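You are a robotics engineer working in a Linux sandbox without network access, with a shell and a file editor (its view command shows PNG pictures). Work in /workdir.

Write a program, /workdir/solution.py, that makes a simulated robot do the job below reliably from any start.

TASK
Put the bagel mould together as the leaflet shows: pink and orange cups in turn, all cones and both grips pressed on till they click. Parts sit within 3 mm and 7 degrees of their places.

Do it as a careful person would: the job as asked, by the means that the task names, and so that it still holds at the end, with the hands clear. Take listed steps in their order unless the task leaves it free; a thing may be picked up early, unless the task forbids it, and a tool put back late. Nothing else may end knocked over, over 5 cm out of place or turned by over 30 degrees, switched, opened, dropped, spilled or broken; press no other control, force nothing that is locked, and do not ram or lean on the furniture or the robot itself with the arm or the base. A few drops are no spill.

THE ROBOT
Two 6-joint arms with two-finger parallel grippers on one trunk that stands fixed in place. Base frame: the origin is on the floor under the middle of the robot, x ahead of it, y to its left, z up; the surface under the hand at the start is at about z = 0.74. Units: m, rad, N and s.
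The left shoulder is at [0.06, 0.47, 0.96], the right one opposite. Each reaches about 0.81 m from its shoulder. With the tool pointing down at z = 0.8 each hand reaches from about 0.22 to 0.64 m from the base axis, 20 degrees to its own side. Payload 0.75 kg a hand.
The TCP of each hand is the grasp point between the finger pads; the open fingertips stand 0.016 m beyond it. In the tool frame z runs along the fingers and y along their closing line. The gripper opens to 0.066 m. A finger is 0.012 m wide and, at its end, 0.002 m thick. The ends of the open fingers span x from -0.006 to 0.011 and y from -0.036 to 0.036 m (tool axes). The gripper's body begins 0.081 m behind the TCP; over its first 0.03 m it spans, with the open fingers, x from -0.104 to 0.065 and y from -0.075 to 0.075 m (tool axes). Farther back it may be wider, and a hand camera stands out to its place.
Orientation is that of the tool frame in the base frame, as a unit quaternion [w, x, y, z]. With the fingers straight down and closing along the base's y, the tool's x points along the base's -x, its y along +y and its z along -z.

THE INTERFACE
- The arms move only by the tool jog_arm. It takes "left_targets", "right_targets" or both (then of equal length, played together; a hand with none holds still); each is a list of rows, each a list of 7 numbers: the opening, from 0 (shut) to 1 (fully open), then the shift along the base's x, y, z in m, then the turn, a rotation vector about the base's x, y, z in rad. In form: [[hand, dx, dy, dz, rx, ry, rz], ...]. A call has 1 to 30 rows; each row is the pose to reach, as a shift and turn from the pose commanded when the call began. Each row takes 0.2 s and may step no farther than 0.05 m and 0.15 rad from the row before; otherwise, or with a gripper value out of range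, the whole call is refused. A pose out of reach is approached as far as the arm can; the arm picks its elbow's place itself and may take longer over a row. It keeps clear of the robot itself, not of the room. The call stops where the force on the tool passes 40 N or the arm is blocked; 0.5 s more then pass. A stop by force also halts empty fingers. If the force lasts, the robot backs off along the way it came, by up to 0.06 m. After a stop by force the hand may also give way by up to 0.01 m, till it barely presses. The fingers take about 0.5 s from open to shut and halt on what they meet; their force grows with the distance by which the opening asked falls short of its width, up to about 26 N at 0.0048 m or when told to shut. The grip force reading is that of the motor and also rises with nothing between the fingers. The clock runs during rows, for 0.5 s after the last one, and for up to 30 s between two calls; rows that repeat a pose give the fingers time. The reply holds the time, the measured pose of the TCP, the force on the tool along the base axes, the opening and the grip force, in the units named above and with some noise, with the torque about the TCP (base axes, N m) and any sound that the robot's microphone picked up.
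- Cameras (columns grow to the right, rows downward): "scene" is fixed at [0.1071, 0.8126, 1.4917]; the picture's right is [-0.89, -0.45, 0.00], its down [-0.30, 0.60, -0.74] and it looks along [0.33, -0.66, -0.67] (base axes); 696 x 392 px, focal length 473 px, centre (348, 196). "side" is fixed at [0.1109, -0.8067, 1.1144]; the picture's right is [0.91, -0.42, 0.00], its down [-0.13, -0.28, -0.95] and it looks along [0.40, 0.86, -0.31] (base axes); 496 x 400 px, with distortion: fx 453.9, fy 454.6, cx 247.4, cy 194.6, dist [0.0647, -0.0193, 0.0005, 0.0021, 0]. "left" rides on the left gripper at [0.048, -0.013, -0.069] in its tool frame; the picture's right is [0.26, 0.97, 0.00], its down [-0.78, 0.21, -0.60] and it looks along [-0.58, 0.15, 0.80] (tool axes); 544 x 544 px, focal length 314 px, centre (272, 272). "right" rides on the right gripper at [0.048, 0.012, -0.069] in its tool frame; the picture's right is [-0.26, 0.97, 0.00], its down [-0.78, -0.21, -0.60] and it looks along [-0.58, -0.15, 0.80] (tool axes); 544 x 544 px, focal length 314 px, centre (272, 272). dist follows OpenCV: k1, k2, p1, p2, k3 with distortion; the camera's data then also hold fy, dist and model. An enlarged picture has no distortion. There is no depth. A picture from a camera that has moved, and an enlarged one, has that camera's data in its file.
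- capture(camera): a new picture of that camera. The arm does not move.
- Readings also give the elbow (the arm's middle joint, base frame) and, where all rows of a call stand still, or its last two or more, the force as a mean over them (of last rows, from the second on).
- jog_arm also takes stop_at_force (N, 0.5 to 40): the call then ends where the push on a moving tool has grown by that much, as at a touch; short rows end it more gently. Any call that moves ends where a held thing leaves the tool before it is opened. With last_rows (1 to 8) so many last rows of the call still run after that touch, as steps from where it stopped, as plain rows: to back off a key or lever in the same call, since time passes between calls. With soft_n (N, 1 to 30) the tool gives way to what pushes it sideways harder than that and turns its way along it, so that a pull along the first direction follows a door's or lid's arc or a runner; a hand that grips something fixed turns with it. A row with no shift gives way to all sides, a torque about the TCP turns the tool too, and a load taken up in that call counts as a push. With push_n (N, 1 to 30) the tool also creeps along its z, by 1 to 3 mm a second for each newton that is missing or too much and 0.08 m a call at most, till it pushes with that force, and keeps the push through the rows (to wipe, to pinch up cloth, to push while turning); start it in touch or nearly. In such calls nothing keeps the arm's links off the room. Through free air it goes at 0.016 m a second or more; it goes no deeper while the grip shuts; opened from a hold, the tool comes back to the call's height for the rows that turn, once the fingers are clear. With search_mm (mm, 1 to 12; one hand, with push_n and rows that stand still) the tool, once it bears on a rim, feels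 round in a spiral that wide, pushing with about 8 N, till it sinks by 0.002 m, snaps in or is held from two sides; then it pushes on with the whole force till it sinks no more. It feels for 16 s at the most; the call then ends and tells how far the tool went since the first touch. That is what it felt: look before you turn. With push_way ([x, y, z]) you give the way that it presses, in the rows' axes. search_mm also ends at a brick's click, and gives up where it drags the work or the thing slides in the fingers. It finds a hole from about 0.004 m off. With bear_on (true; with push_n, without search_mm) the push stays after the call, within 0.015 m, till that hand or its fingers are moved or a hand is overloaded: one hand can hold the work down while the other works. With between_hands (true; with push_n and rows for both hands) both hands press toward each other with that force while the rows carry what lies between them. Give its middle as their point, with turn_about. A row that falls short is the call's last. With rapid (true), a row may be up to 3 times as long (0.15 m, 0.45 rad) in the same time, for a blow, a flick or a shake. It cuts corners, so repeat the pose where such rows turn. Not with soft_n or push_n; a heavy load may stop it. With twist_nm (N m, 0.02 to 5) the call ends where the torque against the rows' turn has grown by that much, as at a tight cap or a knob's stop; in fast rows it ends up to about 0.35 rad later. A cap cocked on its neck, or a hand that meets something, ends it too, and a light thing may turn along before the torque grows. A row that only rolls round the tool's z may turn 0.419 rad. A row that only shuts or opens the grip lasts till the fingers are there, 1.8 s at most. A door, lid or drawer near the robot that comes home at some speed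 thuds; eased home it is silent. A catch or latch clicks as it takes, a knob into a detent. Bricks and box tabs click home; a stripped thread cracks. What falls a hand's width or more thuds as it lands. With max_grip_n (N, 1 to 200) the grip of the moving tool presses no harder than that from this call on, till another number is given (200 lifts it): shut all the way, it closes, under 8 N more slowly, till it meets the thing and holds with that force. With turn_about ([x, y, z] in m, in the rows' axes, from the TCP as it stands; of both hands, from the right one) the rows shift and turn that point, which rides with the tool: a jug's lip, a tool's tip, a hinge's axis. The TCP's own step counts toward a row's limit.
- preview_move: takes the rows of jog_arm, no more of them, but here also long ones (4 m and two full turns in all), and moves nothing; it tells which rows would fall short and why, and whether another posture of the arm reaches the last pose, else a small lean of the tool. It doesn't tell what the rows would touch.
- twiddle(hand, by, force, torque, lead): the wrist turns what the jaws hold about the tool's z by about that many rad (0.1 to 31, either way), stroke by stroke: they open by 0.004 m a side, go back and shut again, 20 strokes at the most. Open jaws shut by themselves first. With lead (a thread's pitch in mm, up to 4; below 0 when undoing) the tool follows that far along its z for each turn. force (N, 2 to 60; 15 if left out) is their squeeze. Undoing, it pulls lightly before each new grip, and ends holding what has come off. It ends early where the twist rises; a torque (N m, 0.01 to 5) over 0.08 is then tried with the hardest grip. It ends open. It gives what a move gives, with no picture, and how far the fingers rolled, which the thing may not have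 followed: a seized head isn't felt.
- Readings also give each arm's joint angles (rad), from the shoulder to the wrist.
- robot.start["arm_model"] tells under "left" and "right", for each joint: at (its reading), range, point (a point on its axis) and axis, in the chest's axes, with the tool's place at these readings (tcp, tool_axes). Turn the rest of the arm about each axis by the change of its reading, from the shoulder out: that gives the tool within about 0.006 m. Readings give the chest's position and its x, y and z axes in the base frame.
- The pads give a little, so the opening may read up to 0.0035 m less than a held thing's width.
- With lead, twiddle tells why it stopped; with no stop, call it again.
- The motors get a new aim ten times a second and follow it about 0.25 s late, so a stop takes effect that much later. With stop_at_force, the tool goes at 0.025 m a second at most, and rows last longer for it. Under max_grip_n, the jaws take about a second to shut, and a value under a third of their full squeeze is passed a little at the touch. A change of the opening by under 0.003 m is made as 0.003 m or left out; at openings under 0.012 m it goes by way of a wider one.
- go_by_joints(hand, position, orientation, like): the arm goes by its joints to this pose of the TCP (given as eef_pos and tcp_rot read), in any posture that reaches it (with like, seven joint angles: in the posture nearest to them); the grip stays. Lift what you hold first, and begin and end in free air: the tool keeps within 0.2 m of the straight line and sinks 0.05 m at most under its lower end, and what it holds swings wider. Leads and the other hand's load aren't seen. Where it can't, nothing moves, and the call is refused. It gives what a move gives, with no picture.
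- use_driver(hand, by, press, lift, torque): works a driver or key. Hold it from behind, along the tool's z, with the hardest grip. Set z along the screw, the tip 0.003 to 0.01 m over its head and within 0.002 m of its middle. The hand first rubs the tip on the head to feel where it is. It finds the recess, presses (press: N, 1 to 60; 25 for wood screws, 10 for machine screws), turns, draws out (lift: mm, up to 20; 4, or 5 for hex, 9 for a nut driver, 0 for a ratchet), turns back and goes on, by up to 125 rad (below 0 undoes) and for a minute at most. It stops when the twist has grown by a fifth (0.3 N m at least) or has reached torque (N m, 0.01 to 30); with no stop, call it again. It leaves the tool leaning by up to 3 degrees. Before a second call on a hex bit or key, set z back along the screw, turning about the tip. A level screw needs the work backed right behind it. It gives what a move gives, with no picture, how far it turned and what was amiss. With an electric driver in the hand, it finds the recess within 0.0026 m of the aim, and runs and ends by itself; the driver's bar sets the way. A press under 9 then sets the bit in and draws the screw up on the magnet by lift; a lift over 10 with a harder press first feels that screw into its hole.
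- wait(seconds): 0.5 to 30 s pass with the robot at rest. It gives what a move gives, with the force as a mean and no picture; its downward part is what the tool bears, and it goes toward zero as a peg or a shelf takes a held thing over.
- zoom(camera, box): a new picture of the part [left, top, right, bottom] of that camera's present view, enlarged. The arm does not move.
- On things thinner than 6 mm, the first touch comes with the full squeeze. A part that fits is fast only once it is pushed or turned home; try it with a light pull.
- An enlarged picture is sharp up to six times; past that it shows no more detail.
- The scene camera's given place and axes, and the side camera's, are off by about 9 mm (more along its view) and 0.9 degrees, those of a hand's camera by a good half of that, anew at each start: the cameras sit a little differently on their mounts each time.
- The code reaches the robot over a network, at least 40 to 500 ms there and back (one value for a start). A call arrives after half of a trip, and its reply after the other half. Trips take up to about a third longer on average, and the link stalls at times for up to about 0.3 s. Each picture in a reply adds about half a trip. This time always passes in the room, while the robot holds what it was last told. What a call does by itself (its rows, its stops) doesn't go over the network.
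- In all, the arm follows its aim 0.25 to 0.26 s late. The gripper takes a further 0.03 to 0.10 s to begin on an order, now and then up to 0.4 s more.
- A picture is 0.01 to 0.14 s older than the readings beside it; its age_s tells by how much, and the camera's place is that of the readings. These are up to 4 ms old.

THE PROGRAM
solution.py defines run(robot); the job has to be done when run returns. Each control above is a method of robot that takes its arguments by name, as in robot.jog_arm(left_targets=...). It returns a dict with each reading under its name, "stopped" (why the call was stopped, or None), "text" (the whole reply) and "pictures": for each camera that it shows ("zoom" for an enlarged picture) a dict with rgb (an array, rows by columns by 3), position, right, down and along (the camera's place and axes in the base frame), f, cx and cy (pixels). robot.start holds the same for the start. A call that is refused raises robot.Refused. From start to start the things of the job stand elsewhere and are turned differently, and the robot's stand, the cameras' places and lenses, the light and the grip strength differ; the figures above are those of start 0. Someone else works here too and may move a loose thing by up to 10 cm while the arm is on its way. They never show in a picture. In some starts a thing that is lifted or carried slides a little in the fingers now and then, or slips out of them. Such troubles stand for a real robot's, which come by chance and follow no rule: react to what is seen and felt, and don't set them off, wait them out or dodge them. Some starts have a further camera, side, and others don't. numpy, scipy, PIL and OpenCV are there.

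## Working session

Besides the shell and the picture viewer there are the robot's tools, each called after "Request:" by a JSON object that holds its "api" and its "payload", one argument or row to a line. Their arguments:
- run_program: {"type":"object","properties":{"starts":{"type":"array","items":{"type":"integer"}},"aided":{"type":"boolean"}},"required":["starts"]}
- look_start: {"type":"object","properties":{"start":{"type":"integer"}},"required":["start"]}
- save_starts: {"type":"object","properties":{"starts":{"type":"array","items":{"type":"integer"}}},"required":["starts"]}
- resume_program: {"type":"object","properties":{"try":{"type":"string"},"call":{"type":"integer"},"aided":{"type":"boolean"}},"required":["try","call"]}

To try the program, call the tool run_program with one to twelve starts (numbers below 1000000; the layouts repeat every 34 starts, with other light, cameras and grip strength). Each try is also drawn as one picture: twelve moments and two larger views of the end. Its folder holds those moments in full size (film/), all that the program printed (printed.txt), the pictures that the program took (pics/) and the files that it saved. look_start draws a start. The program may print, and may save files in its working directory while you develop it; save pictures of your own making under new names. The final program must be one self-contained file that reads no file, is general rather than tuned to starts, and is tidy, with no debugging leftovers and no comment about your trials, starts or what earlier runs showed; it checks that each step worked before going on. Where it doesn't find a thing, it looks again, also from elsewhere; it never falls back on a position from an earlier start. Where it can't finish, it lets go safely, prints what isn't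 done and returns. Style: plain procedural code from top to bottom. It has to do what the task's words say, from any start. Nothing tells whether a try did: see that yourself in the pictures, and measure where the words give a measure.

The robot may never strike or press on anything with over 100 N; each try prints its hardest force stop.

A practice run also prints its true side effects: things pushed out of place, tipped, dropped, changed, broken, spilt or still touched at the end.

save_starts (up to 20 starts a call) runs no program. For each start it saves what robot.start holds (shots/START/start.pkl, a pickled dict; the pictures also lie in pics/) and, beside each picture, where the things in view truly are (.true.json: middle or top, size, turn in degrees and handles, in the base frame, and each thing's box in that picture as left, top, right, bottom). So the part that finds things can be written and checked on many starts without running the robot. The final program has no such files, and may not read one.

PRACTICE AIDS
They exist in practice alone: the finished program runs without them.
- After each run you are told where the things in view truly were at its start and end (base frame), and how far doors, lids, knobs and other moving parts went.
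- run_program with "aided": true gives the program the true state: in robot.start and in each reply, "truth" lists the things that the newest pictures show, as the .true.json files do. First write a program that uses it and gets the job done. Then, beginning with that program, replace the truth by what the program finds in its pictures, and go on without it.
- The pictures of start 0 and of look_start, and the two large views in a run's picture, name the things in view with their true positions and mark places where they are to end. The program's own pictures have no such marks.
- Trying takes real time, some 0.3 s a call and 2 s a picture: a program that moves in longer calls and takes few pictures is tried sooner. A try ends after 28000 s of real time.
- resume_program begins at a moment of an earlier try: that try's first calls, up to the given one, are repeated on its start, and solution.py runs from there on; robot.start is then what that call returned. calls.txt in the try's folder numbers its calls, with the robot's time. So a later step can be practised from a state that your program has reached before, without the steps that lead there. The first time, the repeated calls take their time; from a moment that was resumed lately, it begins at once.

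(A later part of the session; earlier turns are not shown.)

View /workdir/v/a.jpg

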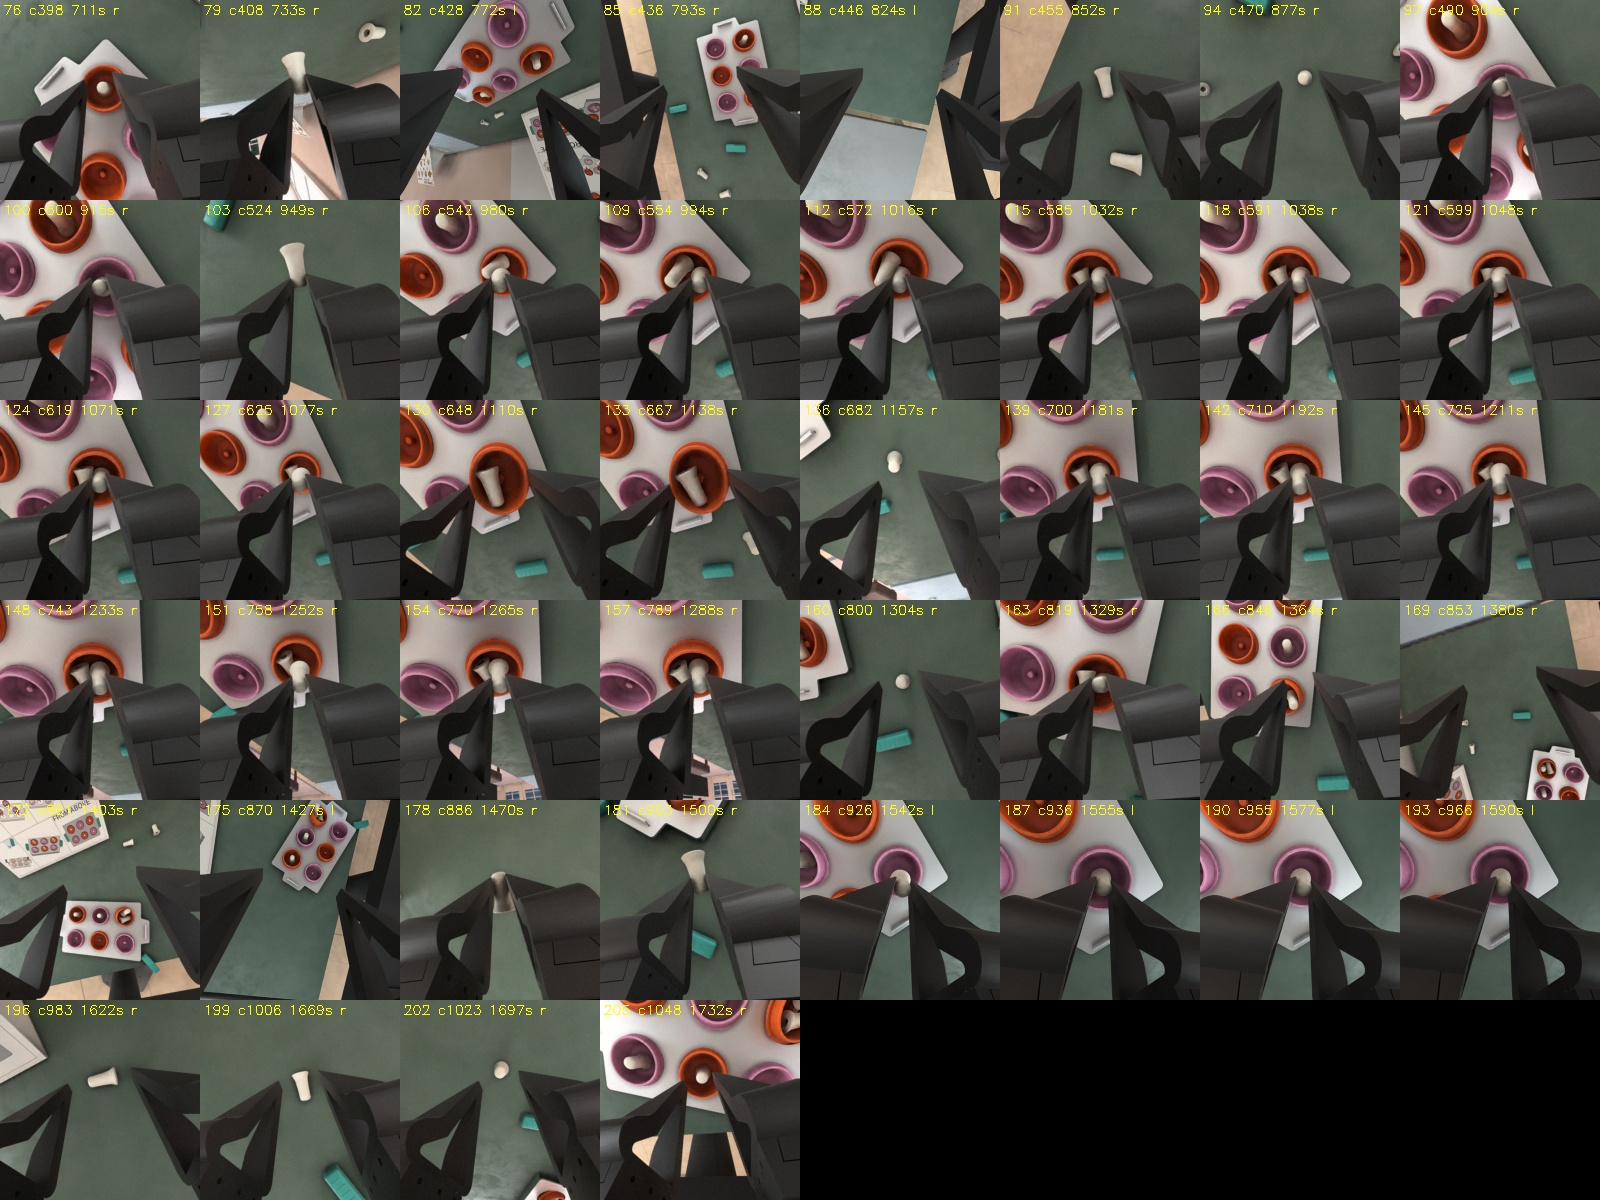

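Request:
{"api": "run_program", "payload": {
  "starts": [188,189,190,191,192,193]
}}

```text
start 188: the program ran to its end; ended at 977 s after 630 calls; force stops 0; side effects: none; picture: runs/032_start188/film.png
truly, at the start (base frame, m): mould frame middle [0.501, -0.012, 0.753], turned 118.0 degrees; pink ring cup middle [0.414, 0.242, 0.754], turned -93.0 degrees; orange ring cup middle [0.467, 0.412, 0.754], turned -87.0 degrees; pink ring cup middle [0.705, 0.26, 0.754], turned -4.0 degrees; orange ring cup middle [0.521, 0.239, 0.754], turned 78.0 degrees; pink ring cup middle [0.681, 0.364, 0.754], turned -76.0 degrees; orange ring cup middle [0.375, 0.347, 0.754], turned -125.0 degrees; centre cone middle [0.705, -0.16, 0.748], turned -139.0 degrees; centre cone middle [0.354, -0.509, 0.748], turned -54.0 degrees; centre cone middle [0.348, -0.298, 0.748], turned 59.0 degrees; centre cone middle [0.578, -0.42, 0.748], turned -140.0 degrees; centre cone middle [0.328, -0.24, 0.748], turned -60.0 degrees; centre cone middle [0.481, -0.247, 0.748], turned 160.0 degrees; end grip middle [0.441, -0.31, 0.748], turned -125.0 degrees; end grip middle [0.447, -0.393, 0.748], turned -35.0 degrees
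truly, at the end (base frame, m): mould frame middle [0.5, -0.011, 0.753], turned 119.0 degrees; pink ring cup middle [0.537, 0.009, 0.757], turned -165.0 degrees; orange ring cup middle [0.462, -0.031, 0.757], turned 163.0 degrees; pink ring cup middle [0.423, 0.044, 0.757], turned -1.0 degrees; orange ring cup middle [0.578, -0.064, 0.757], turned -107.0 degrees; pink ring cup middle [0.503, -0.104, 0.757], turned -152.0 degrees; orange ring cup middle [0.496, 0.083, 0.757], turned 148.0 degrees; centre cone middle [0.578, -0.064, 0.765], turned 59.0 degrees; centre cone middle [0.423, 0.044, 0.765], turned -169.0 degrees; centre cone middle [0.496, 0.083, 0.765], turned -41.0 degrees; centre cone middle [0.462, -0.031, 0.765], turned 154.0 degrees; centre cone middle [0.503, -0.104, 0.765], turned 150.0 degrees; centre cone middle [0.537, 0.009, 0.765], turned -3.0 degrees; end grip middle [0.571, -0.14, 0.765], turned 118.0 degrees; end grip middle [0.429, 0.119, 0.765], turned -62.0 degrees
The mould is complete.

start 189: the program ran to its end; ended at 975 s after 666 calls; force stops 0; side effects: none; picture: runs/032_start189/film.png
truly, at the start (base frame, m): mould frame middle [0.495, -0.07, 0.753], turned -90.0 degrees; pink ring cup middle [0.326, 0.092, 0.754], turned 124.0 degrees; orange ring cup middle [0.57, 0.17, 0.754], turned -71.0 degrees; pink ring cup middle [0.458, 0.157, 0.754], turned -93.0 degrees; orange ring cup middle [0.582, 0.386, 0.754], turned -85.0 degrees; pink ring cup middle [0.659, 0.227, 0.754], turned 0.0 degrees; orange ring cup middle [0.442, 0.259, 0.754], turned -129.0 degrees; centre cone middle [0.307, -0.218, 0.748], turned 37.0 degrees; centre cone middle [0.509, -0.279, 0.748], turned -177.0 degrees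; centre cone middle [0.639, -0.234, 0.748], turned 4.0 degrees; centre cone middle [0.628, -0.326, 0.748], turned -165.0 degrees; centre cone middle [0.292, -0.115, 0.748], turned 162.0 degrees; centre cone middle [0.284, -0.28, 0.748], turned 81.0 degrees; end grip middle [0.425, -0.477, 0.748], turned -118.0 degrees; end grip middle [0.341, -0.345, 0.748], turned -139.0 degrees
truly, at the end (base frame, m): mould frame middle [0.496, -0.069, 0.753], turned -90.0 degrees; pink ring cup middle [0.538, -0.068, 0.757], turned 95.0 degrees; orange ring cup middle [0.538, -0.153, 0.757], turned 180.0 degrees; pink ring cup middle [0.454, 0.016, 0.757], turned -21.0 degrees; orange ring cup middle [0.455, -0.069, 0.757], turned 169.0 degrees; pink ring cup middle [0.453, -0.153, 0.757], turned -50.0 degrees; orange ring cup middle [0.537, 0.015, 0.757], turned 148.0 degrees; centre cone middle [0.538, -0.068, 0.765], turned 85.0 degrees; centre cone middle [0.537, 0.015, 0.765], turned -13.0 degrees; centre cone middle [0.453, -0.153, 0.765], turned 145.0 degrees; centre cone middle [0.454, 0.016, 0.765], turned 82.0 degrees; centre cone middle [0.455, -0.069, 0.765], turned 29.0 degrees; centre cone middle [0.538, -0.153, 0.765], turned -53.0 degrees; end grip middle [0.495, -0.217, 0.765], turned -90.0 degrees; end grip middle [0.496, 0.079, 0.765], turned -90.0 degrees
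A grip slipped out of the fingers and has to be found again.
The mould is complete.

start 190: the program ran to its end; ended at 984 s after 552 calls; force stops 0; side effects: none; picture: runs/032_start190/film.png
truly, at the start (base frame, m): mould frame middle [0.463, -0.067, 0.753], turned 89.0 degrees; pink ring cup middle [0.494, 0.152, 0.754], turned -121.0 degrees; orange ring cup middle [0.342, 0.153, 0.754], turned 5.0 degrees; pink ring cup middle [0.685, 0.356, 0.754], turned 90.0 degrees; orange ring cup middle [0.412, 0.298, 0.754], turned -30.0 degrees; pink ring cup middle [0.386, 0.412, 0.754], turned 157.0 degrees; orange ring cup middle [0.54, 0.257, 0.754], turned -79.0 degrees; centre cone middle [0.263, -0.023, 0.748], turned 49.0 degrees; centre cone middle [0.507, -0.311, 0.748], turned -106.0 degrees; centre cone middle [0.452, -0.37, 0.748], turned 53.0 degrees; centre cone middle [0.357, -0.472, 0.748], turned 111.0 degrees; centre cone middle [0.445, -0.286, 0.748], turned -44.0 degrees; centre cone middle [0.301, -0.35, 0.748], turned 63.0 degrees; end grip middle [0.34, -0.299, 0.748], turned -87.0 degrees; end grip middle [0.3, -0.226, 0.748], turned 12.0 degrees
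truly, at the end (base frame, m): mould frame middle [0.462, -0.067, 0.753], turned 89.0 degrees; pink ring cup middle [0.421, 0.018, 0.757], turned -130.0 degrees; orange ring cup middle [0.502, -0.151, 0.757], turned -4.0 degrees; pink ring cup middle [0.42, -0.15, 0.757], turned 95.0 degrees; orange ring cup middle [0.421, -0.066, 0.757], turned -145.0 degrees; pink ring cup middle [0.504, -0.069, 0.757], turned -160.0 degrees; orange ring cup middle [0.506, 0.016, 0.757], turned -139.0 degrees; centre cone middle [0.506, 0.016, 0.765], turned -90.0 degrees; centre cone middle [0.502, -0.151, 0.765], turned 144.0 degrees; centre cone middle [0.421, -0.066, 0.765], turned -19.0 degrees; centre cone middle [0.42, -0.15, 0.765], turned -9.0 degrees; centre cone middle [0.504, -0.069, 0.765], turned 161.0 degrees; centre cone middle [0.421, 0.018, 0.765], turned 13.0 degrees; end grip middle [0.46, -0.215, 0.765], turned -90.0 degrees; end grip middle [0.465, 0.081, 0.765], turned -92.0 degrees
The mould is complete.

start 191: the program ran to its end; ended at 1075 s after 648 calls; force stops 0; side effects: none; picture: runs/032_start191/film.png
truly, at the start (base frame, m): mould frame middle [0.54, 0.01, 0.753], turned -88.0 degrees; pink ring cup middle [0.382, 0.008, 0.754], turned 6.0 degrees; orange ring cup middle [0.39, 0.181, 0.754], turned 105.0 degrees; pink ring cup middle [0.343, 0.464, 0.754], turned -79.0 degrees; orange ring cup middle [0.615, 0.231, 0.754], turned 92.0 degrees; pink ring cup middle [0.571, 0.367, 0.754], turned -163.0 degrees; orange ring cup middle [0.444, 0.359, 0.754], turned -25.0 degrees; centre cone middle [0.604, -0.282, 0.748], turned 147.0 degrees; centre cone middle [0.702, -0.18, 0.748], turned -134.0 degrees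; centre cone middle [0.485, -0.192, 0.748], turned 152.0 degrees; centre cone middle [0.553, -0.197, 0.748], turned -164.0 degrees; centre cone middle [0.391, -0.136, 0.748], turned -162.0 degrees; centre cone middle [0.506, -0.255, 0.748], turned -3.0 degrees; end grip middle [0.37, -0.183, 0.748], turned 81.0 degrees; end grip middle [0.529, -0.333, 0.748], turned -162.0 degrees
truly, at the end (base frame, m): mould frame middle [0.54, 0.009, 0.753], turned -89.0 degrees; pink ring cup middle [0.499, -0.076, 0.757], turned -27.0 degrees; orange ring cup middle [0.498, 0.009, 0.757], turned 43.0 degrees; pink ring cup middle [0.583, 0.01, 0.757], turned -28.0 degrees; orange ring cup middle [0.584, -0.073, 0.757], turned 0.0 degrees; pink ring cup middle [0.496, 0.092, 0.757], turned 138.0 degrees; orange ring cup middle [0.579, 0.094, 0.757], turned -134.0 degrees; centre cone middle [0.583, 0.01, 0.765], turned 72.0 degrees; centre cone middle [0.584, -0.073, 0.765], turned -169.0 degrees; centre cone middle [0.496, 0.092, 0.765], turned 119.0 degrees; centre cone middle [0.579, 0.094, 0.765], turned -86.0 degrees; centre cone middle [0.499, -0.076, 0.765], turned -109.0 degrees; centre cone middle [0.498, 0.009, 0.765], turned 56.0 degrees; end grip middle [0.544, -0.139, 0.765], turned -89.0 degrees; end grip middle [0.536, 0.157, 0.765], turned -89.0 degrees
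The mould is complete.

start 192: the program ran to its end; ended at 1164 s after 676 calls; force stops 0; side effects: none; picture: runs/032_start192/film.png
truly, at the start (base frame, m): mould frame middle [0.531, 0.011, 0.753], turned 83.0 degrees; pink ring cup middle [0.297, 0.163, 0.754], turned 174.0 degrees; orange ring cup middle [0.454, 0.414, 0.754], turned 152.0 degrees; pink ring cup middle [0.494, 0.254, 0.754], turned 102.0 degrees; orange ring cup middle [0.324, 0.067, 0.754], turned -58.0 degrees; pink ring cup middle [0.606, 0.332, 0.754], turned -11.0 degrees; orange ring cup middle [0.315, 0.273, 0.754], turned -114.0 degrees; centre cone middle [0.355, -0.068, 0.748], turned -176.0 degrees; centre cone middle [0.286, -0.485, 0.748], turned -115.0 degrees; centre cone middle [0.387, -0.242, 0.748], turned -50.0 degrees; centre cone middle [0.386, -0.018, 0.748], turned 103.0 degrees; centre cone middle [0.518, -0.343, 0.748], turned 37.0 degrees; centre cone middle [0.654, -0.296, 0.748], turned -93.0 degrees; end grip middle [0.462, -0.231, 0.748], turned 84.0 degrees; end grip middle [0.394, -0.303, 0.748], turned 109.0 degrees
truly, at the end (base frame, m): mould frame middle [0.53, 0.012, 0.753], turned 84.0 degrees; pink ring cup middle [0.572, 0.007, 0.757], turned -114.0 degrees; orange ring cup middle [0.487, 0.016, 0.757], turned -175.0 degrees; pink ring cup middle [0.479, -0.066, 0.757], turned 107.0 degrees; orange ring cup middle [0.581, 0.091, 0.757], turned -15.0 degrees; pink ring cup middle [0.496, 0.1, 0.757], turned -50.0 degrees; orange ring cup middle [0.562, -0.077, 0.757], turned 160.0 degrees; centre cone middle [0.487, 0.016, 0.765], turned 63.0 degrees; centre cone middle [0.479, -0.066, 0.765], turned -16.0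 degrees; centre cone middle [0.572, 0.007, 0.765], turned -82.0 degrees; centre cone middle [0.581, 0.091, 0.765], turned -52.0 degrees; centre cone middle [0.496, 0.1, 0.765], turned 172.0 degrees; centre cone middle [0.562, -0.077, 0.765], turned 47.0 degrees; end grip middle [0.513, -0.135, 0.765], turned 83.0 degrees; end grip middle [0.546, 0.159, 0.765], turned 84.0 degrees
The mould is complete.

start 193: the program ran to its end; ended at 1085 s after 734 calls; force stops 0; side effects: none; picture: runs/032_start193/film.png
truly, at the start (base frame, m): mould frame middle [0.555, 0.045, 0.753], turned 90.0 degrees; pink ring cup middle [0.318, 0.393, 0.754], turned 57.0 degrees; orange ring cup middle [0.442, 0.617, 0.754], turned -158.0 degrees; pink ring cup middle [0.433, 0.382, 0.754], turned 147.0 degrees; orange ring cup middle [0.662, 0.567, 0.754], turned 95.0 degrees; pink ring cup middle [0.581, 0.374, 0.754], turned 68.0 degrees; orange ring cup middle [0.391, 0.257, 0.754], turned -59.0 degrees; centre cone middle [0.349, 0.141, 0.748], turned -28.0 degrees; centre cone middle [0.411, -0.252, 0.748], turned 104.0 degrees; centre cone middle [0.41, -0.055, 0.748], turned 26.0 degrees; centre cone middle [0.355, -0.02, 0.748], turned 73.0 degrees; centre cone middle [0.656, -0.29, 0.748], turned 20.0 degrees; centre cone middle [0.537, -0.161, 0.748], turned 88.0 degrees; end grip middle [0.365, 0.08, 0.748], turned -123.0 degrees; end grip middle [0.324, -0.235, 0.748], turned -135.0 degrees; leaflet middle [0.798, 0.194, 0.873], turned -84.0 degrees
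truly, at the end (base frame, m): mould frame middle [0.554, 0.045, 0.753], turned 90.0 degrees; pink ring cup middle [0.512, -0.039, 0.757], turned -87.0 degrees; orange ring cup middle [0.512, 0.045, 0.757], turned 75.0 degrees; pink ring cup middle [0.597, 0.044, 0.757], turned 33.0 degrees; orange ring cup middle [0.597, 0.129, 0.757], turned 51.0 degrees; pink ring cup middle [0.511, 0.13, 0.757], turned 33.0 degrees; orange ring cup middle [0.596, -0.038, 0.757], turned -128.0 degrees; centre cone middle [0.597, 0.129, 0.765], turned -79.0 degrees; centre cone middle [0.596, -0.038, 0.765], turned -2.0 degrees; centre cone middle [0.511, 0.13, 0.765], turned 19.0 degrees; centre cone middle [0.597, 0.044, 0.765], turned -79.0 degrees; centre cone middle [0.512, -0.039, 0.765], turned 0.0 degrees; centre cone middle [0.512, 0.045, 0.765], turned 48.0 degrees; end grip middle [0.554, 0.193, 0.765], turned 91.0 degrees; end grip middle [0.554, -0.103, 0.765], turned 90.0 degrees; pumpkin seed jar middle [0.455, -0.83, 0.778], turned -80.0 degrees
The mould is complete.
```

```bash
cd /workdir; cmp solution.py runs/032_start193/solution.py && echo "solution.py is the tried one"; grep -h -c slipped runs/03[12]_start*/printed.txt | tr '\n' ' '; echo; python3 - <<'E'
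import numpy as np
# true end places (mm): frame, yaw, six cups, two grips
R={188:((500,-11),119,[(537,9),(462,-31),(423,44),(578,-64),(503,-104),(496,83),(571,-140),(429,119)]),
189:((496,-69),-90,[(538,-68),(538,-153),(454,16),(455,-69),(453,-153),(537,15),(495,-217),(496,79)]),
190:((462,-67),89,[(421,18),(502,-151),(420,-150),(421,-66),(504,-69),(506,16),(460,-215),(465,81)]),
191:((540,9),-89,[(499,-76),(498,9),(583,10),(584,-73),(496,92),(579,94),(544,-139),(536,157)]),
192:((530,12),84,[(572,7),(487,16),(479,-66),(581,91),(496,100),(562,-77),(513,-135),(546,159)]),
193:((554,45),90,[(512,-39),(512,45),(597,44),(597,129),(511,130),(596,-38),(554,193),(554,-103)]),
184:((585,177),87,[(546,264),(623,91),(626,174),(631,259),(538,95),(542,179),(592,325),(577,29)]),
185:((483,130),94,[(446,43),(520,216),(524,132),(531,48),(436,211),(440,127),(493,-18),(474,277)]),
186:((503,63),93,[(457,145),(460,60),(545,65),(548,-20),(465,-24),(541,149),(510,-85),(495,210)])}
S=np.array([(83.6*i,41.8*j) for i in(-1,0,1) for j in(-1,1)]+[(147.6,0),(-147.6,0)])
for s,(f,y,P) in R.items():
    a=np.radians(y); M=np.array([[np.cos(a),-np.sin(a)],[np.sin(a),np.cos(a)]])
    L=(np.array(P)-f)@M; print(s,'worst miss mm %.1f'%np.linalg.norm(L[:,None]-S,axis=2).min(1).max())
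E
```

```text
solution.py is the tried one
0 0 0 1 0 0 0 1 0 0 0 1 0 1 0 0 0 0 
188 worst miss mm 2.1
189 worst miss mm 1.4
190 worst miss mm 1.3
191 worst miss mm 1.5
192 worst miss mm 1.7
193 worst miss mm 1.8
184 worst miss mm 2.1
185 worst miss mm 1.6
186 worst miss mm 2.0
```

View /workdir/runs/032_start193/film.png

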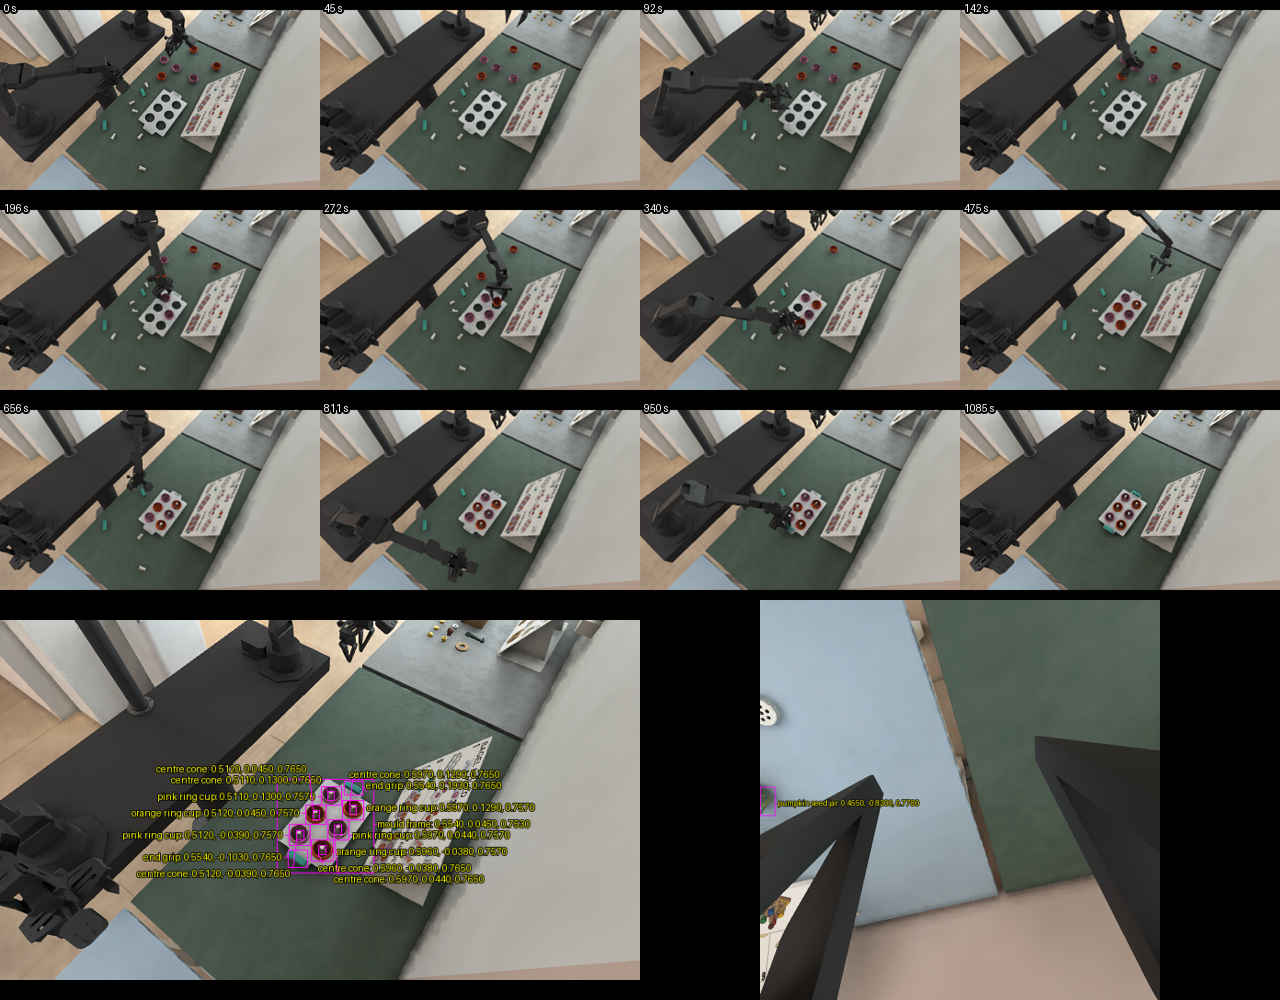

